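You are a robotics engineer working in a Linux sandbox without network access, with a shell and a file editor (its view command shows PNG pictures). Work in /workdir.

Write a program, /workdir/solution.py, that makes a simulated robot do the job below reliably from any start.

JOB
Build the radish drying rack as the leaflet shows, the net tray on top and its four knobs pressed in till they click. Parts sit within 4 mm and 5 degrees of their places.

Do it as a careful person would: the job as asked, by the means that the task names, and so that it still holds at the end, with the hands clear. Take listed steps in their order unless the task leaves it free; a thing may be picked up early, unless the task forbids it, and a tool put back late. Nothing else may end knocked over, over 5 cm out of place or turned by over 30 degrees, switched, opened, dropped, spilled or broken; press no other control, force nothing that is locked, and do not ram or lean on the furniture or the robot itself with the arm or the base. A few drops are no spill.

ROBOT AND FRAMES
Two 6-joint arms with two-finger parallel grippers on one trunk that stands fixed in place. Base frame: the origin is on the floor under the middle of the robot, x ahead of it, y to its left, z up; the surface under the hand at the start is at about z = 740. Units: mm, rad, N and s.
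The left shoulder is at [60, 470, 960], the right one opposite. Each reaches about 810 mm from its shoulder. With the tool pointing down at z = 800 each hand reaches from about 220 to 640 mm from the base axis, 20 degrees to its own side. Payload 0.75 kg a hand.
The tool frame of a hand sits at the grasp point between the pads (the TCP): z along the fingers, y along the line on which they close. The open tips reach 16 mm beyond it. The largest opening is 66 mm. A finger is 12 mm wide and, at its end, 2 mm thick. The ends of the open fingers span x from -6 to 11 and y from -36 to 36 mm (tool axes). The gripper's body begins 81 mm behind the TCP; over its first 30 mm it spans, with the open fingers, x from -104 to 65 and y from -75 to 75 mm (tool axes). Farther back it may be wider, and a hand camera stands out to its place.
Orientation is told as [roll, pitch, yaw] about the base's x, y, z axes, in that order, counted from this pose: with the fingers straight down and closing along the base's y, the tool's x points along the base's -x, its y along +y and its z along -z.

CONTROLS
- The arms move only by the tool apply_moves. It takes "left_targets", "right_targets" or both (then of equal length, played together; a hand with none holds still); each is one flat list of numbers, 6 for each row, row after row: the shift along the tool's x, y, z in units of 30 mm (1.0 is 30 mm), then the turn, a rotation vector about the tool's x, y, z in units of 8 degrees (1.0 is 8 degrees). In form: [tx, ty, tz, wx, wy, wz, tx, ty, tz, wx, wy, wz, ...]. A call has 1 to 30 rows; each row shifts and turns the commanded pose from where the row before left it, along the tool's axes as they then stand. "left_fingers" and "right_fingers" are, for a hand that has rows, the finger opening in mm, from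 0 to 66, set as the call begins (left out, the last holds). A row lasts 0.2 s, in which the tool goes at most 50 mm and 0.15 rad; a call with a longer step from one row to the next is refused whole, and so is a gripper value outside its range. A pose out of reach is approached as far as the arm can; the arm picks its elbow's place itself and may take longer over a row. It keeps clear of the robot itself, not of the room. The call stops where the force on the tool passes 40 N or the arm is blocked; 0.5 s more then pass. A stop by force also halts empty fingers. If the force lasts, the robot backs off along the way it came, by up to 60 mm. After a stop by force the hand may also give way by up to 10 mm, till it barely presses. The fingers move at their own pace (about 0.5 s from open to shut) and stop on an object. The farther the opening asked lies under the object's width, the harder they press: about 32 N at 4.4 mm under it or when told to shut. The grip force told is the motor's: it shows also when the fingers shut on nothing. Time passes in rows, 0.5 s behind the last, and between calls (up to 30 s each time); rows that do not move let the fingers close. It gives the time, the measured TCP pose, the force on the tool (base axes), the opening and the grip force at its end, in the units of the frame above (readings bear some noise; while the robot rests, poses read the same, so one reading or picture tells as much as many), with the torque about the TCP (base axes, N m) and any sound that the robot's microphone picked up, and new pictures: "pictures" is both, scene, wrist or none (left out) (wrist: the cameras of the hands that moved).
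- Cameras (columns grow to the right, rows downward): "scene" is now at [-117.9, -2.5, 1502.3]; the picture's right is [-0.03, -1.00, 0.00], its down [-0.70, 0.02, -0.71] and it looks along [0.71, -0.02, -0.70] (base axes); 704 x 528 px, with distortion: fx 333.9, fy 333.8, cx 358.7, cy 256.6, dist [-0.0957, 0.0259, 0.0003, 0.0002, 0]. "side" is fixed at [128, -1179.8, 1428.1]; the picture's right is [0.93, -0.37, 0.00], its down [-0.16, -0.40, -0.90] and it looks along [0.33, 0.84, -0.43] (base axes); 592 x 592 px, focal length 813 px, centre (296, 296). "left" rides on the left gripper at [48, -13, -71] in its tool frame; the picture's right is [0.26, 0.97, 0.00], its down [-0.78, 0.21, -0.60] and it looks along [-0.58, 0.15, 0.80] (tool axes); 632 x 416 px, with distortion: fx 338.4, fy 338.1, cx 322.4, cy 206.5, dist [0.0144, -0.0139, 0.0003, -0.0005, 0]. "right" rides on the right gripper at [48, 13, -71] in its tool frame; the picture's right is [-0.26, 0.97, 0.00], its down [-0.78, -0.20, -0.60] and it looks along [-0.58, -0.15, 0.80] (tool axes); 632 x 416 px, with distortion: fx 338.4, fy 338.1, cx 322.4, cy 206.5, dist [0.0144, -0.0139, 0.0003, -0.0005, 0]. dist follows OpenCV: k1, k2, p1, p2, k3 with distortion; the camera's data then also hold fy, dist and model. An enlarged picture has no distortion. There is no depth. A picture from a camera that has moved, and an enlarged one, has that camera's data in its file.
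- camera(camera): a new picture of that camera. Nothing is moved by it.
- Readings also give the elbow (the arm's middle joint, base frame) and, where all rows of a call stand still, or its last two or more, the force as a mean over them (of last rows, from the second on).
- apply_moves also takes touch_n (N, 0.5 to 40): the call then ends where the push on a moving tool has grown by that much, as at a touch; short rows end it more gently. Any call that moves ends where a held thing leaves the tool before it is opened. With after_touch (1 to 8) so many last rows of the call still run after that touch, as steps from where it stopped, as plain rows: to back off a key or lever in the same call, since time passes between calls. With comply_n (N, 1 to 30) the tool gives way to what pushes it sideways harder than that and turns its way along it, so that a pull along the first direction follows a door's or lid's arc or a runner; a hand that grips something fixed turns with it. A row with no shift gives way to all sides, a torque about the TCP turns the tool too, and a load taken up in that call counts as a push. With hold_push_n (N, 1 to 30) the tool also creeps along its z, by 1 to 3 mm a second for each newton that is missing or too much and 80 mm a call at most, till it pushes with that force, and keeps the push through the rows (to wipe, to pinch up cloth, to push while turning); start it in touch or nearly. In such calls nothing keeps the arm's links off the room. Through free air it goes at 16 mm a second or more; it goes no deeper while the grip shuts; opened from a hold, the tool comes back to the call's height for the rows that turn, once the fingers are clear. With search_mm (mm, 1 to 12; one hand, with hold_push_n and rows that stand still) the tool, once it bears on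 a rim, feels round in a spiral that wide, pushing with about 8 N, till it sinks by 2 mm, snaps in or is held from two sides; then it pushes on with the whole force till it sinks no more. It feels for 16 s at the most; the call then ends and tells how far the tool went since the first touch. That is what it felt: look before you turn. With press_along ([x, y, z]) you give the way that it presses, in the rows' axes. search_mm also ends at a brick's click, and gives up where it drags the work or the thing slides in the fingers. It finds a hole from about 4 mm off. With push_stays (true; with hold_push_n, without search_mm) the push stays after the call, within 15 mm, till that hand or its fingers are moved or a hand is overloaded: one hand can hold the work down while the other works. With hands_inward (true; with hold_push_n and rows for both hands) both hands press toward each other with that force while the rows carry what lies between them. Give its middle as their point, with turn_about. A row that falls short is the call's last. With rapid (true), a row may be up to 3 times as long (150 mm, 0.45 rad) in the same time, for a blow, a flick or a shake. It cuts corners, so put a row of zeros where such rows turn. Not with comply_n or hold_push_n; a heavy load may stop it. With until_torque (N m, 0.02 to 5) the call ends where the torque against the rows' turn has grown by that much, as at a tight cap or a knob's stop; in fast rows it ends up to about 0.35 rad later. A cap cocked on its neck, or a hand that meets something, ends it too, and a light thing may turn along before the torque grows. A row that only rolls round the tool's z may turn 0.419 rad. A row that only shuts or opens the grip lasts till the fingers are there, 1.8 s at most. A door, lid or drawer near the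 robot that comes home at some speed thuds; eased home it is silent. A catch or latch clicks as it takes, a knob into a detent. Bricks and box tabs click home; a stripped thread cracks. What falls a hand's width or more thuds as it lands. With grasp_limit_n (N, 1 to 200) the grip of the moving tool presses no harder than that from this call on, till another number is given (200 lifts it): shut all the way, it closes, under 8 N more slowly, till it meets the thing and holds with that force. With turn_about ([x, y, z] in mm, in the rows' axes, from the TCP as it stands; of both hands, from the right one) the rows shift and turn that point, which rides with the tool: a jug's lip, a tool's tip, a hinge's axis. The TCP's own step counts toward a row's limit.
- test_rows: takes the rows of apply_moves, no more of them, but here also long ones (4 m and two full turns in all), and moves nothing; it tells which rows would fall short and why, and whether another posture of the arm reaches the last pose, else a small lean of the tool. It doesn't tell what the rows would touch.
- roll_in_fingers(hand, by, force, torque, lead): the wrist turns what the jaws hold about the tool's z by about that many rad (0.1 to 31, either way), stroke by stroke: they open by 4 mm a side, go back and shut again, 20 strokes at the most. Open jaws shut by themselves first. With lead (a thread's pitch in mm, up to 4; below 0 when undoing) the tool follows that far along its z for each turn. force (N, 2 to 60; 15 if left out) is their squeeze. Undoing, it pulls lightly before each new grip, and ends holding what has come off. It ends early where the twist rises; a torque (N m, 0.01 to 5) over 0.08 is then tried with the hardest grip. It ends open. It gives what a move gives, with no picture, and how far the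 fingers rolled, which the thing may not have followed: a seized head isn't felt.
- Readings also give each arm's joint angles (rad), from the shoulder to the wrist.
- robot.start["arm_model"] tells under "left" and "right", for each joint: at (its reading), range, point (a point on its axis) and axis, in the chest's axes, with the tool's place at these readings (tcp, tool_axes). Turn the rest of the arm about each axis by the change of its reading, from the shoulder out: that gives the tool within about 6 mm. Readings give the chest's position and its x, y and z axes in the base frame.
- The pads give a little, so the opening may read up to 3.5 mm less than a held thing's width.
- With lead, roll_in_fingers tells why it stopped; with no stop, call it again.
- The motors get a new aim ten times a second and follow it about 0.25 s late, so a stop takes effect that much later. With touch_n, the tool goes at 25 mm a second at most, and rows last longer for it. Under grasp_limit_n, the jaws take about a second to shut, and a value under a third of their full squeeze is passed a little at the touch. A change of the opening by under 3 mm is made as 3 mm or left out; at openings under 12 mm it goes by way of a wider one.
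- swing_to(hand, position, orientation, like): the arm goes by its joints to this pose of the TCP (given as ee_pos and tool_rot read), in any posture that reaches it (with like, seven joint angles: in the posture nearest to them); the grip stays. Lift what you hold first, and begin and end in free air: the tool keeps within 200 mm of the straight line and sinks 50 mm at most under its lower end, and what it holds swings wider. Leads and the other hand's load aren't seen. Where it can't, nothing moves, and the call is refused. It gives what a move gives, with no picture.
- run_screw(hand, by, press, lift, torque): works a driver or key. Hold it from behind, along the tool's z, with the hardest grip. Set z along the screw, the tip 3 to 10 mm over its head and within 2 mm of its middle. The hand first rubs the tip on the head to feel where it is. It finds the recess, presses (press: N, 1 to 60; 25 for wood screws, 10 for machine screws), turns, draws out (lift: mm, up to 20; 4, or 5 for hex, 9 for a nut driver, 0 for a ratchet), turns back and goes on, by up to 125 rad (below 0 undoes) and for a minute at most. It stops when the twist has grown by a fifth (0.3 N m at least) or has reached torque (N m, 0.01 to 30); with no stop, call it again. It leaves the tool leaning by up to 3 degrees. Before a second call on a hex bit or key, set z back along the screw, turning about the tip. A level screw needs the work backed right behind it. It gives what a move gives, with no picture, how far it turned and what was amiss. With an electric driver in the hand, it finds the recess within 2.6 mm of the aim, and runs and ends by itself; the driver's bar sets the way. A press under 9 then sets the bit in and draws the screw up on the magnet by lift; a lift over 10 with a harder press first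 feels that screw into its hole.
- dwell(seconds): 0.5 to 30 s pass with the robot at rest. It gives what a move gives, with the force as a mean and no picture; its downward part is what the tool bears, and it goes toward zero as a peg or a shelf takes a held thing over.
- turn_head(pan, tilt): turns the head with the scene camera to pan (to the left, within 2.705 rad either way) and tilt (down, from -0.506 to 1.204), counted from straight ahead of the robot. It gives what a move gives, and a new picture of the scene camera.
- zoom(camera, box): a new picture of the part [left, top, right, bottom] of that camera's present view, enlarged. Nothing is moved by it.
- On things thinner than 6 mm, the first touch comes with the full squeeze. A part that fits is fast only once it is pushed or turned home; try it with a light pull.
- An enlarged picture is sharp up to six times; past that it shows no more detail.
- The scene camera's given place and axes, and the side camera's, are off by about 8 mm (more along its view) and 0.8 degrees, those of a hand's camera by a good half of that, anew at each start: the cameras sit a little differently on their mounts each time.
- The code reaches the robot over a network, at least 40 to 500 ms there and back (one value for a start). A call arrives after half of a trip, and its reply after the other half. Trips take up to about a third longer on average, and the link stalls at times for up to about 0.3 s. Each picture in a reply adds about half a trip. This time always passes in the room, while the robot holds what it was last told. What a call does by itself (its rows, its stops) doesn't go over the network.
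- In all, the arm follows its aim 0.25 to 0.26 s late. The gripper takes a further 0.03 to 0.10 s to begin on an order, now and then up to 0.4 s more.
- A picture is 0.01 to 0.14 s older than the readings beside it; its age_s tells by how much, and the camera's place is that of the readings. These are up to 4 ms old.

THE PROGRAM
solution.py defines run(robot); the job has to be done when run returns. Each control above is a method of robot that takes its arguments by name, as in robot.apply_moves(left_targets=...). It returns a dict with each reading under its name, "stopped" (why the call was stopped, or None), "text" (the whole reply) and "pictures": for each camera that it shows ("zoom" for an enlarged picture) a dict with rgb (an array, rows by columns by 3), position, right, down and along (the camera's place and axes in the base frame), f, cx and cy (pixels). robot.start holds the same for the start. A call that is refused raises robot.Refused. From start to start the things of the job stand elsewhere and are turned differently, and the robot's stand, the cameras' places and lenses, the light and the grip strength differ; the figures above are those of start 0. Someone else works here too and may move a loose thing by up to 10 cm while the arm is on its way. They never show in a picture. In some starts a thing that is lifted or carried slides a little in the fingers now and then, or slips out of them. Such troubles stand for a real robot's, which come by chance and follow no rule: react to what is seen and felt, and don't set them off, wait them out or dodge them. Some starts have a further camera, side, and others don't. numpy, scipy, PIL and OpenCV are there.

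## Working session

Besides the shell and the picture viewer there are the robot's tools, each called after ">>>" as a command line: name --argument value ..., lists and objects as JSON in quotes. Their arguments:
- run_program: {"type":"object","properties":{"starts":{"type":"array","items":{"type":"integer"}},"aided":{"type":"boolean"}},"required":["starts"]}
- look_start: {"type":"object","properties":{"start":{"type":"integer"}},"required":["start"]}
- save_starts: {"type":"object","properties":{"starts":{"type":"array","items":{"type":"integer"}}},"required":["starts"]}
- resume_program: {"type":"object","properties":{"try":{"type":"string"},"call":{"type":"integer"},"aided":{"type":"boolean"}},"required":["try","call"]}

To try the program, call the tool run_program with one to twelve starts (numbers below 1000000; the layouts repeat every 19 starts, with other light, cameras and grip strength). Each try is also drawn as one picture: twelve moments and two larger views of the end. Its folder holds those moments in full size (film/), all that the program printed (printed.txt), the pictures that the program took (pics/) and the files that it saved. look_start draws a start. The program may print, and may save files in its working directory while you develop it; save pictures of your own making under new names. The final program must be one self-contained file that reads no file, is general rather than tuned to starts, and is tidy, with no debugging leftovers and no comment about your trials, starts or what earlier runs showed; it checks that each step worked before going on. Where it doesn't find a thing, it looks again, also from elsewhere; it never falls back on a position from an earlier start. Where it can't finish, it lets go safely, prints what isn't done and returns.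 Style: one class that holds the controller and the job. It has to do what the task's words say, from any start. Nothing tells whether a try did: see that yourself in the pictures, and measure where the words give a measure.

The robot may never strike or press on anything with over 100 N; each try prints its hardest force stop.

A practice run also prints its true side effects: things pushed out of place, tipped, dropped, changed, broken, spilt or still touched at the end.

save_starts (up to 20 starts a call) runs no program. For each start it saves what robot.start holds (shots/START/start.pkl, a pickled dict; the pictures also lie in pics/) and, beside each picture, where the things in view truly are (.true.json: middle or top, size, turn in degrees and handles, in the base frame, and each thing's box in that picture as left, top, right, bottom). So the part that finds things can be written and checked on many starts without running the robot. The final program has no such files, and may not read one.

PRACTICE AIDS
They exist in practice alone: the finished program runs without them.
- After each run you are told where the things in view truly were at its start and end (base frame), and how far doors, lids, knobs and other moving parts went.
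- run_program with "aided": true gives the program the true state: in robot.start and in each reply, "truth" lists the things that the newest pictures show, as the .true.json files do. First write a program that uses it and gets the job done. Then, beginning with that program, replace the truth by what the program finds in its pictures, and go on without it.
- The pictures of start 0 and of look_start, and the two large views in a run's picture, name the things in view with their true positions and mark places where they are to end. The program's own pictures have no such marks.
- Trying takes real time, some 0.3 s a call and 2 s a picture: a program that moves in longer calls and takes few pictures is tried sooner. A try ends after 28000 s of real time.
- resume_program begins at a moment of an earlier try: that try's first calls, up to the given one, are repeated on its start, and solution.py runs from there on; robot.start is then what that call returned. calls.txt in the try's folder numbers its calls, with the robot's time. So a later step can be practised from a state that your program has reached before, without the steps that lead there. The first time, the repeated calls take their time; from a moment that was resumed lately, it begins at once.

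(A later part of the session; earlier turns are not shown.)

```bash
cd /workdir && ls && wc -l src/*.py && cat src/h_job.py
```

```text
all.txt
build.py
dev
my
pics
runs
shots
solution.py
src
src0
src1
start0
   19 src/0_head.py
  105 src/a_geometry.py
  125 src/b_shapes.py
  243 src/c_vision.py
  135 src/d_parts.py
  206 src/dd_search.py
  169 src/e_arms.py
   80 src/f_room.py
  184 src/g_plans.py
  687 src/h_job.py
 1953 total
# ---------------------------------------------------------------- the job

STEPS = [("drip tray", "drip tray"), ("lower posts", "post"), ("slatted tray", "slatted tray"),
         ("upper posts", "post"), ("net tray", "net tray"), ("knobs", "knob")]  # name, kind of part
PATIENCE = 5  # troubles in a row
WORKTOP = [(x, y, TABLE_Z) for x in (190, 800) for y in (-760, 760)] + [(600, 0, 1000)]
SITES = [pose((x, y, TABLE_Z), about_z(turn)) for x in range(440, 561, 20) for y in range(-260, 261, 15)
         for turn in np.radians(np.arange(0, 180, 15))]
LOOKOUTS = [(520, 330, -1.4), (330, 200, -0.3), (330, 420, 0.3), (560, 260, -0.7)]  # x, y, heading on the left side
TRAY_LOOKOUTS = [(20, 190, 0, 0, 0), (-110, 150, 0, 28, 0), (-20, 170, 0, 15, 80), (0, 190, 0, 30, 160),
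                 (-20, 170, 0, 15, -80), (-40, 170, 1.3, 25, 0), (-40, 170, -1.3, 25, 0)]  # ahead, up, turn, tilt, roll
RESISTANCE = 6.5  # N; a larger upward force tells that the hand or its load rests on something
TOUCH = 2.8  # N; the upward force grows by this much as a load comes to bear
LEANS = {"post": 0.9, "knob": 2.0} | dict.fromkeys(TRAYS, 1.5)  # degrees; let go leaning more, a part may jump out
KNOB_PROUD = 2.3  # a knob that has not clicked stands this much above its seat


class RackBuilder:
    """Drives both arms and builds the rack. A step that goes wrong raises RuntimeError."""

    def __init__(self, robot):
        self.robot = robot
        self.arms = [make_arm("left"), make_arm("right")]
        self.head, self.head_picture = frame(np.eye(4)), None
        self.lens = frame(np.eye(4), self.head)
        self.things, self.fence, self.table = [], np.zeros((0, 3)), None
        self.awkward, self.clicked, self.snapped = [], set(), False
        self.site, self.surveyed, self.calibrated = None, False, False
        self.step, self.setbacks = 0, 0
        self.read(robot.start)
        for arm in self.arms:
            arm.aim = arm.q.copy()

    # ------------------------------------------------------------ moving

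    def read(self, reply):
        heard = str(reply.get("heard", ""))
        self.snapped |= "snap" in heard
        self.surveyed &= "thud" not in heard
        for arm in self.arms:
            turn = Rotation.from_euler("xyz", reply[f"{arm.name}_tool_rot"]).as_matrix() @ TOOL_DOWN
            arm.q = backward(pose(reply[f"{arm.name}_ee_pos"] - arm.shoulder, turn))
            arm.width = reply[f"{arm.name}_gripper_width"]
            arm.force = np.array(reply[f"{arm.name}_ft_force"])
            arm.hand.T = hand_pose(arm, arm.q)
            for side, finger in zip((-1, 1), arm.fingers):
                finger.T = pose((0, side * arm.width / 2, 0))

    def send(self, arm, aims, opening=None, **options):
        """Takes the commanded pose through these joint aims."""
        aims = [q for a, b in zip([arm.aim] + aims, aims) for q in joint_line(a, b, 48, eased=False)]
        if opening is not None:
            options[f"{arm.name}_fingers"] = opening
        for first in range(0, len(aims), 30):
            batch = aims[first:first + 30]
            options[f"{arm.name}_targets"] = rows_between([arm.aim] + batch).ravel().tolist()
            reply = self.robot.apply_moves(**options)
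            self.read(reply)
            halted = reply["stopped"] or "out of reach" in reply["text"]
            arm.aim = arm.q.copy() if halted else batch[-1]
            if halted:
                arm.way, arm.sag = np.zeros(6), np.zeros(6)
            if arm.held and arm.width < WIDTHS[arm.held.kind] / 2:
                self.things.remove(arm.held)
                lost, arm.held = arm.held, None
                raise RuntimeError(f"the {lost.kind} slipped out of the {arm.name} hand")
            if halted:
                raise RuntimeError(f"the {arm.name} arm stopped: {reply['stopped'] or 'out of reach'}")
        return reply

    def drive(self, arm, path, **options):
        """Moves the joints along a path through free air, each aimed ahead by its friction."""
        q, aims = arm.q, []
        for goal in path:
            arm.way = np.where(np.abs(goal - q) > 1e-4, np.sign(goal - q), arm.way)
            q = goal
            aims.append(aim_for(arm, q))
        self.send(arm, aims, **options)
        arm.sag += 0.5 * (q - arm.q)

    def slide(self, arm, point, goal, step=5.0, height_weight=1.0, caution=0.004):
        """Takes a point of the hand straight to goal. The command only shifts, as small turns get lost."""
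        start, first = carry(arm.hand.T, point), arm.q
        q, aims = arm.q, [arm.aim]
        count = int(np.linalg.norm(goal - start) / step) + 1
        for place in np.linspace(start, goal, count + 1)[1:]:
            aim = backward(shifted(forward(aims[-1]), shift_for(arm, q, arm.way, point, place, height_weight, caution)))
            if aim is None:
                raise RuntimeError(f"the {arm.name} arm cannot reach")
            aim = aims[-1] + wrap(aim - aims[-1])
            moved, arm.way = give_way(arm.way, aim - aims[-1], friction(arm, q))
            q = q + moved
            aims.append(aim)
        self.send(arm, aims[1:])
        unforeseen = (np.abs(q - first) < 1e-4) & (np.abs(arm.q - first) > 0.002)
        arm.way = np.where(unforeseen, np.sign(arm.q - first), arm.way)

    def settle(self, arm, point, goal, height=1.5, tries=5):
        """Brings a point of the hand onto goal, in height to within height; gives how far it stays above."""
        for _ in range(tries):
            miss = goal - carry(arm.hand.T, point)
            if np.hypot(*miss[:2]) < 0.7 and abs(miss[2]) < height or miss[2] < 0 and arm.force[2] > RESISTANCE:
                break
            self.slide(arm, point, goal, 12, 0.7 / height)
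        return (carry(arm.hand.T, point) - goal)[2]

    def lift(self, arm, point, by):
        """Raises a point of the hand straight up, the first part of the way with care."""
        start = carry(arm.hand.T, point)
        for height in (5, 11, by, by):
            if carry(arm.hand.T, point)[2] < start[2] + height - 3:
                self.slide(arm, point, start + height * UP, 4)

    def square_up(self, arm, T, tolerance):
        """Turns the hand to T, first a little aside so that the last turn is large enough to be followed."""
        for _ in range(4):
            miss = rotation_vector(T[:3, :3] @ arm.hand.T[:3, :3].T)
            if np.linalg.norm(miss / np.radians(tolerance)) < 1:
                break
            goal = self.reach(arm, T)
            arm.sag += arm.aim - aim_for(arm, arm.q)
            self.drive(arm, [goal + (0, -0.004, 0, 0, 0.03, 0), goal])

    def reach(self, arm, T):
        q = joints_for(arm, T)
        if q is None:
            raise RuntimeError(f"the {arm.name} arm cannot reach")
        return q

    def points(self, *left_out):
        return obstacles([thing for thing in self.things if thing not in left_out], self.fence)

    def travel(self, arm, T, **options):
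        """Takes the hand to T, clear of everything."""
        arm.slack = np.eye(4)
        path = route(arm, self.reach(arm, T), self.points(arm.held))
        if path is None:
            raise RuntimeError(f"there is no free way for the {arm.name} arm")
        self.drive(arm, path, **options)

    def visit(self, arm, T):
        """Takes the empty hand to a lookout; tells whether there was room for it."""
        q = joints_for(arm, T, 0.05)
        if q is None or clearance(arm, q, self.points(), 66) < SAFE_GAP + 5:
            return False
        self.travel(arm, T, opening=66)
        return True

    def set_fingers(self, arm, opening):
        self.send(arm, [arm.aim] * 2, opening=opening)

    def park(self, *arms):
        """Takes the arms out of each other's way and out of the head's view."""
        for arm in arms:
            T = pose((330, 640 * arm.side, 1060), leaning(0.56 * arm.side, 0))
            if arm.held:
                T = hand_pose(arm, raised(arm, np.r_[0.56 * arm.side, arm.q[1:]], 1060, 0))
            if np.linalg.norm(place_of(arm.hand) - T[:3, 3]) < 40:
                continue
            if route(arm, self.reach(arm, T), self.points(arm.held)) is None:
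                self.drive(arm, joint_line(arm.q, raised(arm, arm.q, place_of(arm.hand)[2] + 70, 0), 15))
            self.travel(arm, T)

    def make_way(self, arm):
        self.park(*(other for other in self.arms if other is not arm))

    # ------------------------------------------------------------ seeing

    def hand_view(self, arm):
        return make_view(self.send(arm, [arm.aim], pictures="wrist")["pictures"][arm.name], arm.camera)

    def head_view(self, points, lens):
        """A sharp view of the region round the points, put together from enlarged pictures."""
        picture = self.head_picture
        local = carry(inverse(self.head.T), points)
        pixels = picture["f"] * local[:, :2] / local[:, 2:] + (picture["cx"], picture["cy"])
        (left, top), (right, bottom) = np.clip([pixels.min(0) - 6, pixels.max(0) + 6], 0, picture["rgb"].shape[1::-1])
        cuts = np.linspace(left, right, int(0.7 * (right - left) / (bottom - top)) + 2)
        boxes = [(max(left, a - 4), top, min(right, b + 4), bottom) for a, b in zip(cuts, cuts[1:])]
        tiles = [self.robot.zoom(camera="scene", box=[int(v) for v in box])["pictures"]["zoom"] for box in boxes]
        return make_view(stitch(tiles), lens)

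    def turn_head(self, pan):
        self.head_picture = self.robot.turn_head(pan=pan, tilt=0.85)["pictures"]["scene"]
        self.head.T = camera_pose(self.head_picture)

    def calibrate_head(self):
        """Finds how the scene camera sits on its mount from the trays, which lie flat and are of known size."""
        self.turn_head(0.0)
        self.lens.T = np.eye(4)
        view, trays = balance(self.head_view(WORKTOP, self.lens)), []
        table = table_cells(view)[1]
        for kind in TRAYS[::-1]:
            tray = part(kind, seek_tray(view, trays, table, kind, 0))
            if agreement(fit([view], [tray], [(tray, spread(6, (1, 1, 3)))])[0])[0] > 0.55:
                trays.append(part(kind, pose((*tray.T[:2, 3], TABLE_Z), about_z(bearing(tray.T[:, 0])))))
        for _ in range(2):
            fit([view], trays, [(self.lens, spread(8, 0.8))] + [(t, leeway(t, 15, 3)) for t in trays], search=False)

    def missing(self, kind):
        return COUNTS[kind] - len(of_kind(self.things, kind))

    def gather(self, view, hands):
        """Adds the posts and knobs that lie about in a view, as far as any are missing."""
        for kind in ("knob", "post"):
            for _ in range(self.missing(kind)):
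                self.things += find_stray(view, self.things + hands, self.table, kind)

    def survey(self):
        """Finds all parts anew, and what else stands on the table."""
        self.park(*self.arms)
        held = [arm.held for arm in self.arms if arm.held]
        for pan in (0.0, 0.15, -0.15):
            self.turn_head(pan)
            view = balance(self.head_view(WORKTOP, self.lens))
            bare, table = table_cells(view)
            things = find_kit(view, table, [kind for kind in TRAYS if not of_kind(held, kind)])
            lacking = [kind for kind in TRAYS + ["board"] if len(of_kind(things + held, kind)) < COUNTS[kind]]
            if not lacking:
                break
        else:
            raise RuntimeError(f"the {lacking[0]} is not to be seen")
        foreign = clutter(view, things, bare)
        self.things, self.table, self.fence = things + held, table & ~foreign, fence_round(foreign)
        self.gather(view, [])
        if not held:
            self.search_closely()
        self.awkward = [thing for thing in of_kind(self.things, "post", "knob") if thing.parent is None]
        self.surveyed = True

    def search_closely(self):
        """Looks with the hand cameras, from several sides, for posts and knobs that the head cannot see."""
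        for arm, (x, y, heading) in itertools.product(self.arms, LOOKOUTS):
            if self.calibrated and (self.missing("post") > 0 or self.missing("knob") > 0):
                self.make_way(arm)
                if self.visit(arm, pose((x, y * arm.side, 1050), leaning(heading * arm.side, 0))):
                    view = self.hand_view(arm)
                    fit([view], self.things + arm.fingers, [(arm.hand, spread(3, 0.6))], wanted=self.things)
                    self.gather(balance(view), arm.fingers)

    def calibrate_arm(self, arm, tray):
        """Finds where the camera sits on the hand, and the arm's errors, from pictures of a tray."""
        arm.sightings, arm.errors = [], np.zeros(18)
        heading = bearing(place_of(tray) - arm.shoulder)
        near = max(0.0, np.linalg.norm((place_of(tray) - arm.shoulder)[:2]) - 500)
        for ahead, height, turn, tilt, roll in TRAY_LOOKOUTS:
            place = place_of(tray) + about_z(heading) @ (ahead - near, 0, height)
            if not self.visit(arm, pose(place, leaning(heading + turn, tilt, roll))):
                continue
            view = self.hand_view(arm)
            if not arm.sightings:
                for doubt in (spread((3, 3, 6), 0.4), spread(1, 0.3)):
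                    fit([view], arm.fingers, [(arm.camera, doubt)])
            doubt = spread(*((14, 3.5), (8, 2.5), (5, 1.5))[min(len(arm.sightings), 2)])
            groups, left = fit([view], self.things + arm.fingers, [(arm.hand, doubt)], wanted=self.things)
            share, count = agreement(groups)
            if share > 0.7 and count > 60:
                arm.sightings.append((arm.q, arm.hand.T, left[0] + spread(0.5, 0.12)))
                learn_errors(arm)
            arm.hand.T = hand_pose(arm, arm.q)

    def calibrate(self):
        """Calibrates the head, then each arm over its nearest tray; again if that was moved meanwhile."""
        self.park(*self.arms)
        self.calibrate_head()
        self.survey()
        arms = self.arms
        for _ in range(3):
            trays = [min(of_kind(self.things, *TRAYS), key=lambda t: np.linalg.norm(place_of(t) - arm.shoulder))
                     for arm in arms]
            for arm, tray in zip(arms, trays):
                self.make_way(arm)
                self.calibrate_arm(arm, tray)
            self.survey()
            arms = [arm for arm, tray in zip(arms, trays) if len(arm.sightings) < 4
                    or np.linalg.norm(place_of(of_kind(self.things, tray.kind)[0]) - place_of(tray)) > 3]
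            if not arms:
                self.calibrated = True
                return self.search_closely()
        raise RuntimeError(f"the {arms[0].name} arm could not be calibrated")
< truncated lines 305-423 >
...:
                raise RuntimeError(f"the {thing.kind} cannot be set down as it is held")
            goal = inverse(world(frame(np.eye(4), seat))) @ T @ hold
            self.travel(arm, shifted(T, HOVER * UP))
            self.look(arm, seat)
            seated = False
            try:
                seated = angle_between(hold[:3, 2], thing.T[:3, 2]) < 5 and self.lower(arm, seat, goal, lean)
            finally:
                if not seated:
                    self.draw_out(arm, seat, goal)
            if seated:
                break
        else:
            raise RuntimeError(f"the {thing.kind} does not go into its place")
        self.release(arm, seat, goal)
        self.look(arm, thing, 4.0)
        off = inverse(goal) @ thing.T
        if seat and (np.linalg.norm(off[:3, 3]) > 3 or angle_between(off[:3, 2], UP) > (2 if thing.kind in TRAYS else 4)):
            attach(thing, None)

    def move(self, plan, seat, goal):
        if plan.cost == np.inf:
            raise RuntimeError("a part cannot be brought to its place")
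        arm, thing = plan.arm, plan.thing
        self.make_way(arm)
        if not arm.held:
            self.seize(arm, thing, plan.hold)
            self.lift(arm, carry(thing.T, foot(thing)), HOVER)
            self.look(arm, None)
        self.leave(arm, seat, goal)

    def press(self, knob):
        """Presses a knob down with the shut fingers, ever harder, till it clicks."""
        points, options = self.points(knob), []
        for arm, tilt in itertools.product(self.arms, range(0, 57, 8)):
            arm.slack = np.eye(4)
            top = carry(world(knob), KNOB_HEAD * UP)
            poses = [pose(top) @ spin @ pose(turn=leaning(0, tilt)) @ pose(-FINGERTIP) for spin in SPINS]
            cost, T = best_station(arm, poses, points, None, 0.7 * self.setbacks)
            options.append((cost + tilt / 25 + np.linalg.norm(place_of(arm.hand) - top) / 2000, arm, T))
        _, arm, T = min(options, key=lambda option: option[0])
        if T is None:
            raise RuntimeError("a knob cannot be reached from above")
        self.make_way(arm)
        self.travel(arm, shifted(T, HOVER * UP), opening=30)
        self.look(arm, knob, 2.0)
        self.set_fingers(arm, 0)
        top = carry(world(knob), KNOB_HEAD * UP)
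        self.slide(arm, FINGERTIP, top + 5 * UP, 4)
        self.settle(arm, FINGERTIP, top + 2 * UP, 1.0)
        aims, motion, trim = [arm.aim], jacobian(arm.q), np.zeros(3)
        for push in np.arange(4, 52, 3.5):
            aims.append(aims[0] - push * motion[2] / STIFFNESS + np.linalg.inv(motion)[:, :3] @ trim)
            self.send(arm, aims[-1:])
            trim += 0.7 * (top - carry(arm.hand.T, FINGERTIP)) * (1, 1, 0)
            if self.snapped or arm.force[2] > 35.5:
                break
        self.send(arm, aims[::-1])
        self.lift(arm, FINGERTIP, HOVER)
        if not self.snapped:
            raise RuntimeError("a knob does not click")
        self.snapped = False

    # ------------------------------------------------------------ building

    def loose(self, kind):
        """The parts of a kind that are not in the rack: one that is in a hand, or else all."""
        held = of_kind([arm.held for arm in self.arms if arm.held], kind)
        return held or [thing for thing in of_kind(self.things, kind) if lineage(thing)[-1].kind != TRAYS[0]]

    def choose_site(self, base, knob_cost):
        """A pose for the rack that both arms reach well, if possible where its base stands now."""
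        knobs, trays = self.loose("knob"), of_kind(self.things, *TRAYS)
        around = np.r_[self.fence, skins(of_kind(self.things, "board", *TRAYS[1:]))]
        around = around[np.unique(np.round(around[:, :2] / 6), axis=0, return_index=True)[1]]
        options = [(0.0, base.T)] + [(1.5, T) for T in SITES]
        options = [(cost + site_cost(self.arms, T, around), T) for cost, T in options]
        ways = {tray.kind: takings(self.arms, tray, self.points(tray, *knobs)) for tray in trays}
        points, best = self.points(*knobs, *trays), (np.inf, None)
        for cost, T in sorted(options, key=lambda option: option[0]):
            if cost >= best[0]:
                break
            track = sweep(base.T, T, 20)
            cost += sum(knob_cost for knob in knobs if in_the_way(track, skins([knob]), 12))
            if cost >= best[0] or in_the_way(track, around, 8):
                continue
            for more in building_costs(self.arms, T, {k: ways[k] for k in TRAYS[T is base.T:]}, points):
                cost += max(0, more - 3)
                if cost >= best[0]:
                    break
            else:
                best = (cost, T)
        if best[1] is None:
            raise RuntimeError("there is no room for the rack")
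        return best[1]

    def free_spots(self, thing, later):
        """Spots on the table for a thing: in reach, in view and clear of the present and the later things."""
        others, eye = [other for other in self.things + later if other is not thing], place_of(self.lens)
        spots = PLAN[::5, ::5][~grown(~self.table, 50)[::5, ::5]]
        room = KDTree(obstacles(others, self.fence)[:, :2]).query(spots)[0]
        spots = np.c_[spots, np.full(len(spots), TABLE_Z)]
        seen = cast(others, eye, unit(spots + 10 * UP - eye))[3] < 0
        reach = np.min([np.linalg.norm((spots - arm.shoulder)[:, :2], axis=1) for arm in self.arms], axis=0)
        order = np.abs(reach - 400) / 100 + 100 / (room + 1) + np.linalg.norm(spots - place_of(thing), axis=1) / 400
        spots = [spots[k] for k in np.argsort(order) if room[k] > 45 and seen[k] and reach[k] < 620]
        while spots:
            yield spots[0]
            spots = [spot for spot in spots if np.linalg.norm(spot - spots[0]) > 90]

    def lay_aside(self, thing, goals, later, cost):
        """Lays a post or knob where it can be taken to a goal at less than this cost, among the later things."""
        now, then = self.points(thing), obstacles([other for other in later if other is not thing], self.fence)
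        ways = takings(self.arms, thing, now, makeshift=True)
        for T in (T for spot in self.free_spots(thing, later) for T in resting_poses(thing.kind, spot)):
            plan = best_move(ways, T, now)
            onward = takings(self.arms, part(thing.kind, T), then) if plan.cost < np.inf else []
            if any(best_move(onward, goal, then).cost < cost for goal in goals):
                self.move(plan, None, T)
                return True
        return False

    def put_back(self, arm):
        """Leaves a hand's load out of the way: a post in a board, a tray where it was, or else on a free spot."""
        thing, points = arm.held, self.points(arm.held)
        spots, posts = list(self.free_spots(thing, [])), skins(of_kind(self.things, "post"))
        poses = [T for spot in spots for T in resting_poses(thing.kind, spot)]
        poses += [set_down(thing.kind, pose(spot) @ spin @ pose(turn=world(thing)[:3, :3]))
                  for spot in spots for spin in SPINS[::3]]
        if thing.kind in TRAYS:
            poses = [T for T in [thing.origin] + poses if gap_around(T, points) > 3]
        options = [(None, T) for T in poses]
        if thing.kind == "post" and self.setbacks <= PATIENCE:
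            options[:0] = [(board, pose(hole)) for board in of_kind(self.things, "board") for hole in HOLES
                           if np.linalg.norm(posts - carry(world(board), hole), axis=1).min() > 20]
        for seat, goal in options:
            if best_leaving(arm, thing.kind, thing.T, world(frame(goal, seat)), points)[0] < np.inf:
                return self.leave(arm, seat, goal)
        raise RuntimeError(f"there is no place to put the {thing.kind} down")

    def clear_site(self):
        """Lays aside one knob or stray post that the rack would cover, hide or put out of reach; tells if it did."""
        base, eye = of_kind(self.things, TRAYS[0])[0], place_of(self.lens)
        track = [part(TRAYS[0], T) for T in sweep(base.T, self.site, 40)[1:-1]]
        for thing in list(self.awkward):
            built = rack(self.site, len(TRAYS) - (thing.kind == "post"))
            later = built + track + of_kind(self.things, "board", "knob")
            goals = [world(built[-1]) @ pose(corner) for corner in CORNERS]
            points = obstacles([other for other in later if other is not thing], self.fence)
            hidden = cast(built, eye, unit(place_of(thing) - eye)[None])[3][0] >= 0
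            ways = [] if hidden else takings(self.arms, thing, points)
            if any(best_move(ways, goal, points).cost < FAIR_COST + 1 for goal in goals):
                self.awkward.remove(thing)
            elif self.lay_aside(thing, goals, later, FAIR_COST):
                return True
        return False

    def set_base(self, base):
        """Slides the drip tray to where the rack can be built; at full reach it is too heavy to lift."""
        self.site = self.choose_site(base, np.inf)
        if self.site is base.T:
            return
        points = self.points(base)
        plan = best_slide(takings(self.arms, base, points), self.site, points)
        if plan.cost == np.inf:
            raise RuntimeError("the drip tray cannot be brought to its place")
        arm, self.surveyed = plan.arm, False
        self.make_way(arm)
        self.seize(arm, base, plan.hold)
        try:
            track = [T @ inverse(base.T) for T in sweep(world(base), self.site, 7)]
            self.drive(arm, [self.reach(arm, shifted(T, 3 * UP)) for T in track])
            self.settle(arm, TCP, track[-1][:3, 3], 1.5, 2)
        finally:
            self.release(arm, None, pose((*place_of(base)[:2], TABLE_Z), about_z(bearing(world(base)[:, 0]))))

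    def delay(self, thing, shoulder):
        """Orders posts or knobs: stray ones first, then those that bar the way to a knob, then the nearest."""
        barring = any(np.linalg.norm(place_of(other) - place_of(thing)) < 130 for other in self.awkward)
        return np.linalg.norm(place_of(thing) - shoulder) + 1000 * (thing.parent is not None) - 150 * barring

    def fill_corner(self, tray, corners):
        """Puts a post or knob into one of these corners of a tray, or lays one ready for that."""
        kind, options = fastener(tray), []
        for corner in corners:
            goal = pose(corner + KNOB_PROUD * (kind == "knob") * UP)
            shoulder = self.arms[not any(corner is left for left in ordered_corners(tray)[:2])].shoulder
            for thing in sorted(self.loose(kind), key=lambda t: self.delay(t, shoulder)):
                plan = self.plan(thing, world(tray) @ goal)
                if plan.cost < FAIR_COST:
                    return self.move(plan, tray, goal)
                options.append((plan, goal))
        if not options:
            raise RuntimeError(f"a {kind} is not to be found")
        plan, goal = min(options, key=lambda option: option[0].cost)
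        for thing in self.loose(kind) if plan.cost > FAIR_COST + 3 else []:
            if self.lay_aside(thing, [world(tray) @ pose(c) for c in corners], self.things, min(plan.cost - 2, 2 * FAIR_COST)):
                return
        self.move(plan, tray, goal)

    def stack(self, below):
        """Sets the next tray on the four posts."""
        tray = self.loose(TRAYS[TRAYS.index(below.kind) + 1])[0]
        self.move(self.plan(tray, world(below) @ pose(TIER * UP)), below, pose(TIER * UP))
        self.surveyed &= tray.parent is None

    def fasten(self, tray, seats):
        """Presses the next knob that stands in the top tray; tells whether one was waiting."""
        self.clicked &= {k for k, knob in enumerate(seats) if knob}
        for k, knob in enumerate(seats):
            if knob and k not in self.clicked:
                self.press(knob)
                self.clicked.add(k)
                self.surveyed &= len(self.clicked) < len(seats)
                return True
        return False

    def advance(self):
        """Does the next thing that the leaflet asks for; tells whether anything was left to do."""
        if not self.calibrated:
            self.calibrate()
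        if not self.surveyed:
            self.survey()
        base = of_kind(self.things, TRAYS[0])[0]
        built, top = family(self.things, base), top_tray(self.things, base)
        tier, corners = TRAYS.index(top.kind), ordered_corners(top)
        seats = [standing_in(built, top, corner) for corner in corners]
        empty = [corner for corner, thing in zip(corners, seats) if not thing]
        if len(built) == 1 and (self.site is None or not same_stand(self.site, world(base))):
            self.site = self.choose_site(base, 0.3)
        settled = len(built) > 1 or same_stand(self.site, world(base))
        self.site = world(base) if settled else self.site
        self.step = min(1 + 2 * tier + (not empty), len(STEPS) - 1) if settled else 0
        due = STEPS[self.step][1]
        for arm in self.arms:
            if arm.held:
                if arm.held.kind != due or not empty and due == "knob" or self.setbacks > PATIENCE - 2:
                    self.put_back(arm)
                    return True
                break
        else:
            if self.fasten(top, seats) if due == "knob" else self.clear_site():
                return True
        if not settled:
            self.set_base(base)
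        elif empty:
            self.fill_corner(top, empty)
            self.surveyed &= len(empty) > 1 or due == "knob"
        elif due in TRAYS:
            self.stack(top)
        else:
            return False
        return True

    def get_clear(self):
        """Opens the empty hands and takes the arms away."""
        for arm in self.arms:
            if not arm.held and arm.width < 27:
                self.set_fingers(arm, 40)
        self.park(*self.arms)

    def work(self):
        """Builds the rack; after each trouble it looks at everything again."""
        trouble = "it takes too many steps"
        for _ in range(70):
            try:
                if self.setbacks and not self.surveyed:
                    self.get_clear()
                if not self.advance():
                    print("The rack is built and its four knobs have clicked.")
                    return
                self.setbacks = 0
            except (RuntimeError, self.robot.Refused) as error:
                self.surveyed, self.setbacks = False, self.setbacks + 1
                if self.setbacks > PATIENCE:
                    trouble = error
                    break
        for arm in self.arms * 2:
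            with contextlib.suppress(RuntimeError, self.robot.Refused):
                if arm.held:
                    self.put_back(arm)
        with contextlib.suppress(RuntimeError, self.robot.Refused):
            self.get_clear()
        print(f"Not done: {', '.join(name for name, _ in STEPS[self.step:])} ({trouble}).")


def run(robot):
    RackBuilder(robot).work()
```

```bash
cd /workdir && cat dev/e6.py dev/cfg6.py && cat dev/w.py && cat dev/dbg.py
```

```text
def tr(s,p):
    c=[t for t in s.robot.truth if 'post' in t['name'] and np.linalg.norm(np.array(t['centre'])-p)<35]
    return c[0] if c else None
def sig(s):
    return [(t['name'][:4],*t['centre'],t['tilt']) for t in s.robot.truth if 'tray' in t['name'] or 'post' in t['name']]
exec(open('/workdir/dev/cfg6.py').read())
rng=np.random.default_rng(SEED)
def cycle(s,arm,post,opt):
    seat,goal=post.parent,post.T
    s.travel_free=None
    hold=s.hold0
    T=world(post)@inverse(hold)
    s.square_up(arm,T,1.2);s.settle(arm,TCP,T[:3,3]+3*UP,1.0,2);s.settle(arm,TCP,T[:3,3],1.0,3)
    s.set_fingers(arm,0);arm.held=post;attach(post,arm.hand)
    s.lift(arm,carry(post.T,foot(post)),HOVER)
    T=shifted(world(seat)@goal@inverse(post.T),HOVER*UP+np.r_[rng.normal(0,1.2,2),0])
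    s.drive(arm,joint_line(arm.q,s.reach(arm,shifted(T,25*UP)))+joint_line(s.reach(arm,shifted(T,25*UP)),s.reach(arm,T)))
    for attempt in range(8):
        if attempt==0 and opt.get('look',0): s.look(arm,seat)
        if s.lower(arm,seat,goal,0.9*(1+0.09*attempt)): break
        s.draw_out(arm,seat,goal)
    else: raise RuntimeError('no entry')
    P=np.array([(0,0,-12),(0,0,42.)]);miss=carry(world(post),P)-carry(world(seat)@goal,P)
    a=tr(s,carry(world(post),29*UP));sw=[t['tilt'] for t in s.robot.truth if 'post' in t['name'] and t['centre'][2]<820]
    p0=place_of(arm.hand);F=arm.force;n=len(s.robot.log)
    arm.held=None;post.parent,post.T=seat,goal
    s.send(arm,[arm.aim]*4,opening=38)
    s.info=f"n {n} tries {attempt+1} foot {_r(miss[0])} top {_r(miss[1,:2])} F {_r(F)} t {a['tilt']} z {a['centre'][2]} sway {sw} spring {_r(place_of(arm.hand)-p0)}"
def run(robot):
    st=pickle.load(open(f'/workdir/runs/{RUN}/state_{CALL}.pkl','rb'))
    rb=Log(robot);s=X(rb);s.__dict__.update(st);s.robot=rb;s.read(robot.start)
    arm=min(s.arms,key=lambda a:a.width)
    post=min(of_kind(s.things,'post'),key=lambda t:np.linalg.norm(carry(world(t),42*UP)-place_of(arm.hand)))
    RackBuilder.settle(s,arm,TCP,place_of(arm.hand)+BACK,0.5,8);s.set_fingers(arm,38)
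    try:
        s.look(arm,post.parent);s.hold0=inverse(arm.hand.T)@world(post);s.hold0[1,3]=0
        for name,count,opt in CONDS:
            pops=0
            for k in range(count):
                before=sig(s);n0=len(rb.log);s.info=''
                cycle(s,arm,post,opt)
                b=tr(s,carry(world(post),29*UP));after=sig(s)
                heard=[(i,x[2]['heard']) for i,x in enumerate(rb.log) if i>=n0 and x[2].get('heard')]
                big=[(x,y) for x,y in zip(before,after) if np.abs(np.subtract(x[1:],y[1:])).max()>2]
                say('TRIAL',name,k,s.info,heard or '','BIG' if big else '')
                if heard or big or not b or b['tilt']>3:
                    pops+=1;print('POP',name,k,s.info,heard,len(big))
                    if not b or b['tilt']>3: raise RuntimeError('gone')
                    s.look(arm,post.parent)
            print(name,count,'pops',pops,s.info)
    except Exception as e: say(traceback.format_exc());print('end',e)
    for _,_,r in rb.log: r.pop('pictures',None)
    rb.save()
SEED,RUN,CALL=1,'044_start83',471
BACK=np.array([-1.2,-1.2,0.9])
CONDS=[('glide',25,{})]
_fit=fit;LAST={}
def fit(views,things,free,wanted=None,search=True):
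    g,l=_fit(views,things,free,wanted,search);LAST.update(views=views,groups=g,left=l);return g,l
def _n(s): return f'[{len(s.robot.log)-1} {s.robot.t:.0f}s]'
def _pic(s,tag):
    for k,v in enumerate(LAST.get('views',[])):
        cv2.imwrite(f'fit_{len(s.robot.log)-1:04d}_{tag.replace(" ","_")}{k or ""}.jpg',draw(v,LAST['groups'],1.5 if v.size[0]<800 else 1)[...,::-1],[1,80])
def _r(v): return ' '.join(f'{x:.1f}' for x in v)
class X(RackBuilder):
    def advance(s):
        try: return super().advance()
        except (RuntimeError,s.robot.Refused) as e:
            tb=traceback.extract_tb(e.__traceback__)
            say(_n(s),'!!!',e,'<','<'.join(f.name for f in tb[::-1][:7]));s.errs=getattr(s,'errs',[])+[f'{len(s.robot.log)-1}:{e}'];raise
    def read(s,r):
        super().read(r)
        if r.get('heard') and hasattr(s.robot,'log'): say(_n(s),'HEARD',r['heard'])
    def survey(s):
        try: super().survey()
        finally:
            say(_n(s),'survey',str({k:s.missing(k) for k in COUNTS if s.missing(k)}),'; '.join(f'{t.kind} {place_of(t)[0]:.0f},{place_of(t)[1]:.0f},{place_of(t)[2]-740:.0f}' for t in s.things if t.parent is None),'built',len(family(s.things,of_kind(s.things,TRAYS[0])[0])) if s.things else 0)
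    def calibrate_arm(s,arm,tray):
        super().calibrate_arm(arm,tray)
        res=[deg(untwist(inverse(modelled_pose(arm,q,arm.errors))@T)) for q,T,_ in arm.sightings]
        say(_n(s),'calibrated',arm.name,len(res),'res',_r(np.abs(res).max(0)) if res else '','err',_r(np.degrees(arm.errors[:6])),'|',_r(deg(arm.errors[6:12])))
    def check_hold(s,arm,view):
        t=arm.held;h=t.T
        try: super().check_hold(arm,view)
        finally: s._h=f' hold {_r(deg(untwist(t.T@inverse(h))))} a={agreement(LAST["groups"])[0]:.2f}/{agreement(LAST["groups"])[1]}'
    def look(s,arm,target,play=1.0):
        H=arm.hand.T;W=world(target) if target else None;s._h=''
        try: super().look(arm,target,play)
        finally:
            g=LAST['groups'];rel=''
            if target:
                d=carry(inverse(arm.hand.T),place_of(target))-carry(inverse(H),W[:3,3])
                rel=f'{target.kind} rel {_r(arm.hand.T[:3,:3]@d)} moved {_r(place_of(target)-W[:3,3])} a={agreement(g,[target])[0]:.2f}/{agreement(g,[target])[1]} all={agreement(g)[0]:.2f}/{agreement(g)[1]}'
            say(_n(s),'  look',arm.name[0],rel,s._h);_pic(s,target.kind if target else 'hold')
    def move(s,plan,seat,goal):
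        if plan.cost<np.inf: say(_n(s),'MOVE',plan.thing.kind,_r(place_of(plan.thing)),'->',_r(world(frame(goal,seat))[:3,3]),plan.arm.name,f'cost {plan.cost:.1f} tilt-in-hand {angle_between(plan.hold[:3,2],-UP):.0f}')
        super().move(plan,seat,goal)
    def set_base(s,b):
        say(_n(s),'BASE',_r(place_of(b)),f'{np.degrees(bearing(b.T[:,0])):.0f}')
        try: super().set_base(b)
        finally: say(_n(s),'  site',_r(s.site[:3,3]),f'{np.degrees(bearing(s.site[:,0])):.0f}','got',_r(place_of(b)),f'{np.degrees(bearing(world(b)[:,0])):.0f}')
    def put_back(s,arm):
        say(_n(s),'PUT BACK',arm.held.kind);super().put_back(arm)
    def lift(s,arm,point,by):
        n=len(s.robot.log);p=carry(arm.hand.T,point);super().lift(arm,point,by)
        say(_n(s),f'    lift n={len(s.robot.log)-n}',_r(carry(arm.hand.T,point)-p),'F',_r(arm.force))
    def set_fingers(s,arm,o):
        super().set_fingers(arm,o)
        if not o: say(_n(s),'  grip',f'{arm.width:.1f}')
    def settle(s,arm,point,goal,*a):
        n=len(s.robot.log);r=super().settle(arm,point,goal,*a)
        say(_n(s),f'    settle z={goal[2]-740:.1f} n={len(s.robot.log)-n} off',_r(carry(arm.hand.T,point)-goal),'F',_r(arm.force));return r
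    def glide(s,arm,point,goal,heights,slant):
        n=len(s.robot.log);e0=carry(arm.hand.T,point)-goal;r=super().glide(arm,point,goal,heights,slant)
        say(_n(s),f'    glide n={len(s.robot.log)-n} from',_r(e0),'to',_r(r),'F',_r(arm.force));return r
    def square_up(s,arm,T,tol):
        n=len(s.robot.log);super().square_up(arm,T,tol)
        say(_n(s),f'    square n={len(s.robot.log)-n} off',_r(np.degrees(rotation_vector(T[:3,:3]@arm.hand.T[:3,:3].T))))
    def lower(s,arm,seat,goal,lean):
        r=super().lower(arm,seat,goal,lean);say(_n(s),'  lower',bool(r),_r(deg(untwist(inverse(world(frame(goal,seat)))@world(arm.held)))));return r
    def leave(s,arm,seat,goal):
        t=arm.held;super().leave(arm,seat,goal)
        if seat: say(_n(s),'  left','OK' if t.parent is seat else 'NOT SEATED',_r(carry(inverse(world(seat)),place_of(t))),f'tilt {angle_between(world(t)[:3,2],world(seat)[:3,2]):.1f}')
    def press(s,k):
        say(_n(s),'PRESS',_r(place_of(k)),f'z0={k.T[2,3]:.1f}')
        try: super().press(k)
        finally: say(_n(s),'  pressed',f'F {max(r[a.name+"_ft_force"][2] for _,_,r in s.robot.log[-9:] if "t" in r and "left_ft_force" in r for a in s.arms):.1f}')
def run(robot):
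    rb=Log(robot);x=X(rb);t0=time.process_time()
    try: x.work()
    except Exception: say(traceback.format_exc());print(traceback.format_exc())
    finally:
        print(f'{len(rb.log)} calls {rb.t:.0f}s cpu {time.process_time()-t0:.0f}',*getattr(x,'errs',[]),sep=' | ')
        for _,_,r in rb.log[1:]:
            for p in r.get('pictures',{}).values(): p['rgb']=cv2.imencode('.png',p['rgb'])[1]
        rb.save()
import pickle,time,traceback
np.set_printoptions(precision=1,suppress=True,linewidth=200)
def deg(x): return np.round(np.r_[x[:3],np.degrees(x[3:])],2)
class Log:
    def __init__(s,robot): s.robot=robot;s.log=[('start',{},robot.start)];s.start=robot.start;s.Refused=robot.Refused;s.truth=robot.start.get('truth');s.t=0
    def __getattr__(s,n):
        def f(**k):
            r=getattr(s.robot,n)(**k);s.log.append((n,k,r))
            if r.get('truth'): s.truth=r['truth']
            s.t=r.get('t',s.t)
            return r
        return f
    def save(s): pickle.dump(s.log,open('log.pkl','wb'))
LOG=open('dbg.txt','w')
def say(*a,**k):
    print(*a,*[f'{n}={np.round(v,2) if not isinstance(v,str) else v}' for n,v in k.items()],file=LOG,flush=True)
def draw(view,groups,scale=1.5):
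    im=cv2.resize(view.rgb.clip(0,255).astype(np.uint8),None,fx=scale,fy=scale,interpolation=cv2.INTER_CUBIC)
    for g in groups:
        if g.view is not view: continue
        ok=(g.weight>0)&(np.abs(edge_gaps(g))<1.3) if hasattr(g,'weight') else np.ones(len(g.points),bool)
        for p,o in zip(edge_pixels(g),ok):
            cv2.circle(im,tuple(int(x) for x in np.round(((p+.5)*scale-.5)*16)),14,(0,255,0) if o else (255,0,255),-1,cv2.LINE_AA,4)
    return im
def _note(self,tag,view=None,groups=(),**k):
    n=len(self.robot.log)-1
    say(f'[{n} {self.robot.t:.0f}s] {tag}',**k)
    if view is not None: cv2.imwrite(f'fit_{n:03d}_{tag.replace(" ","_")}.jpg',draw(view,groups)[...,::-1])
RackBuilder.note=_note
```

```bash
cd /workdir && sed -n 300,428p src/h_job.py
```

```text
        group = family(self.things, root)
        wanted, free = list(group), [(arm.hand, spread(1.5, 0.4)), (root, leeway(root, 5, 2))]
        if target is not root:
            free.append((target, play * spread((0.6, 0.6, 0.4), (0.4, 0.4, 0.3) if target.kind in TRAYS else (1.5, 1.5, 0))))
        if arm.held and arm.held.kind in TRAYS:
            lens = frame(np.eye(4), self.lens)
            views.append(self.head_view(skins([target, arm.held]), lens))
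            wanted.append(arm.held)
            free += [(lens, spread(2, 0.1)), (arm.held, spread(0.5, 0.3))]
        groups, _ = fit(views, self.things + arm.fingers + [arm.body], free, wanted)
        if agreement(groups, group)[0] < 0.5 or agreement(groups, [target])[0] < 0.4:
            raise RuntimeError(f"the {target.kind} is not where it was")
        arm.slack = inverse(modelled_pose(arm, arm.q, arm.errors)) @ arm.hand.T

    # ------------------------------------------------------------ handling

    def plan(self, thing, goal):
        for arm in self.arms:
            arm.slack = np.eye(4)
        points = self.points(thing)
        return best_move(takings(self.arms, thing, points), goal, points, min(1.0, 0.4 * self.setbacks))

    def seize(self, arm, thing, hold):
        """Grips a thing so that it has the pose hold in the hand."""
        self.travel(arm, world(thing) @ inverse(hold) @ pose(-BACK_OFF * UP), opening=opening_for(part(thing.kind, hold)))
        self.look(arm, thing)
        T = world(thing) @ inverse(hold)
        self.square_up(arm, T @ pose((5 - BACK_OFF) * UP), 1.2)
        self.slide(arm, TCP, carry(T, -20 * UP), 10)
        self.slide(arm, TCP, T[:3, 3] + 2 * UP, 7)
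        self.settle(arm, TCP, T[:3, 3], 1.0, 3)
        self.set_fingers(arm, 0)
        if not -3.5 < arm.width - WIDTHS[thing.kind] < 1.5 + 11 * abs(hold[1, 2]):
            raise RuntimeError(f"the {arm.name} hand did not get hold of the {thing.kind}")
        thing.origin, arm.held, self.snapped = world(thing), thing, False
        self.awkward = [other for other in self.awkward if other is not thing]
        attach(thing, arm.hand)

    def release(self, arm, seat, T):
        """Lets go of the load, which then has the pose T in the frame of seat, and draws the hand back."""
        thing, arm.held = arm.held, None
        if thing:
            opening, thing.parent, thing.T = opening_for(thing), seat, T
            self.set_fingers(arm, opening)
            self.slide(arm, TCP, carry(arm.hand.T, -BACK_OFF * UP), 10)

    def glide(self, arm, point, goal, heights, slant):
        """Lowers a point of the hand by these heights above goal till it bears on something; gives where it is from goal.

        It steers by slant times its drop at the most, for joints that turn back make the hand jump.
        """
        free = arm.force[2]
        for height in heights:
            here = carry(arm.hand.T, point)
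            aside, drop = (goal - here) * (1, 1, 0), here[2] - goal[2] - height
            if drop > 0.5 and arm.force[2] < max(free, 0) + TOUCH:
                aside = unit(aside) * min(np.linalg.norm(aside), slant * drop)
                self.slide(arm, point, here + aside - drop * UP, 12, 0.5, np.array([0.08, 0.08, 0.02]) * (1 if slant else 10))
        return carry(arm.hand.T, point) - goal

    def lower(self, arm, seat, goal, lean):
        """Brings the load gently down to goal in the seat's frame; tells whether it sits there within lean degrees."""
        thing = arm.held

        def target(height):
            return shifted(world(frame(goal, seat)), height * UP)

        def ends(height):
            return carry(thing.T, foot(thing)), carry(target(height), foot(thing))

        def in_line(miss, within):
            return np.hypot(*miss[:2]) < within and angle_between(world(thing)[:3, 2], target(0)[:3, 2]) < lean

        self.settle(arm, *ends(HOVER), 4.0, 2)
        self.square_up(arm, target(HOVER) @ inverse(thing.T), (0.5, 0.5, 0.25) if thing.kind in TRAYS else 0.5)
        self.slide(arm, *ends(20), 4)
        if seat is None:
            self.glide(arm, *ends(0), (15, 10, 6, 3, 1, -1, -3), 0.4)
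            return True
        self.glide(arm, *ends(0), (18, 16.5), 0.6)
        self.look(arm, seat)
        if not in_line(self.glide(arm, *ends(0), (15.5, 14.3, 13), 0.6), 0.75 * lean):
            return False
        miss = self.glide(arm, *ends(0), (10.5, 8, 5.3, 3, 1.4, 1.2), 0)
        return in_line(miss, 1.3 * lean) and miss[2] < 2.3

    def draw_out(self, arm, seat, goal):
        """Lifts the load straight up till it is clear of its seat."""
        if arm.held:
            height = (world(arm.held) - world(frame(goal, seat)))[2, 3]
            self.lift(arm, carry(arm.held.T, foot(arm.held)), HOVER - height)

    def leave(self, arm, seat, goal):
        """Leaves the load at goal, a pose in the frame of seat (None: on the table), and checks that it sits there."""
        thing = arm.held
        for attempt in range(6):
            arm.slack, hold = np.eye(4), thing.T
            lean, whim = LEANS[thing.kind] * (1 + 0.09 * attempt), 0.7 * (self.setbacks + attempt // 2)
            T = best_leaving(arm, thing.kind, hold, world(frame(goal, seat)), self.points(thing), whim)[1]
            if T is None:
                raise RuntimeError(f"the {thing.kind} cannot be set down as it is held")
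            goal = inverse(world(frame(np.eye(4), seat))) @ T @ hold
            self.travel(arm, shifted(T, HOVER * UP))
            self.look(arm, seat)
            seated = False
            try:
                seated = angle_between(hold[:3, 2], thing.T[:3, 2]) < 5 and self.lower(arm, seat, goal, lean)
            finally:
                if not seated:
                    self.draw_out(arm, seat, goal)
            if seated:
                break
        else:
            raise RuntimeError(f"the {thing.kind} does not go into its place")
        self.release(arm, seat, goal)
        self.look(arm, thing, 4.0)
        off = inverse(goal) @ thing.T
        if seat and (np.linalg.norm(off[:3, 3]) > 3 or angle_between(off[:3, 2], UP) > (2 if thing.kind in TRAYS else 4)):
            attach(thing, None)

    def move(self, plan, seat, goal):
        if plan.cost == np.inf:
            raise RuntimeError("a part cannot be brought to its place")
        arm, thing = plan.arm, plan.thing
        self.make_way(arm)
        if not arm.held:
            self.seize(arm, thing, plan.hold)
            self.lift(arm, carry(thing.T, foot(thing)), HOVER)
            self.look(arm, None)
```

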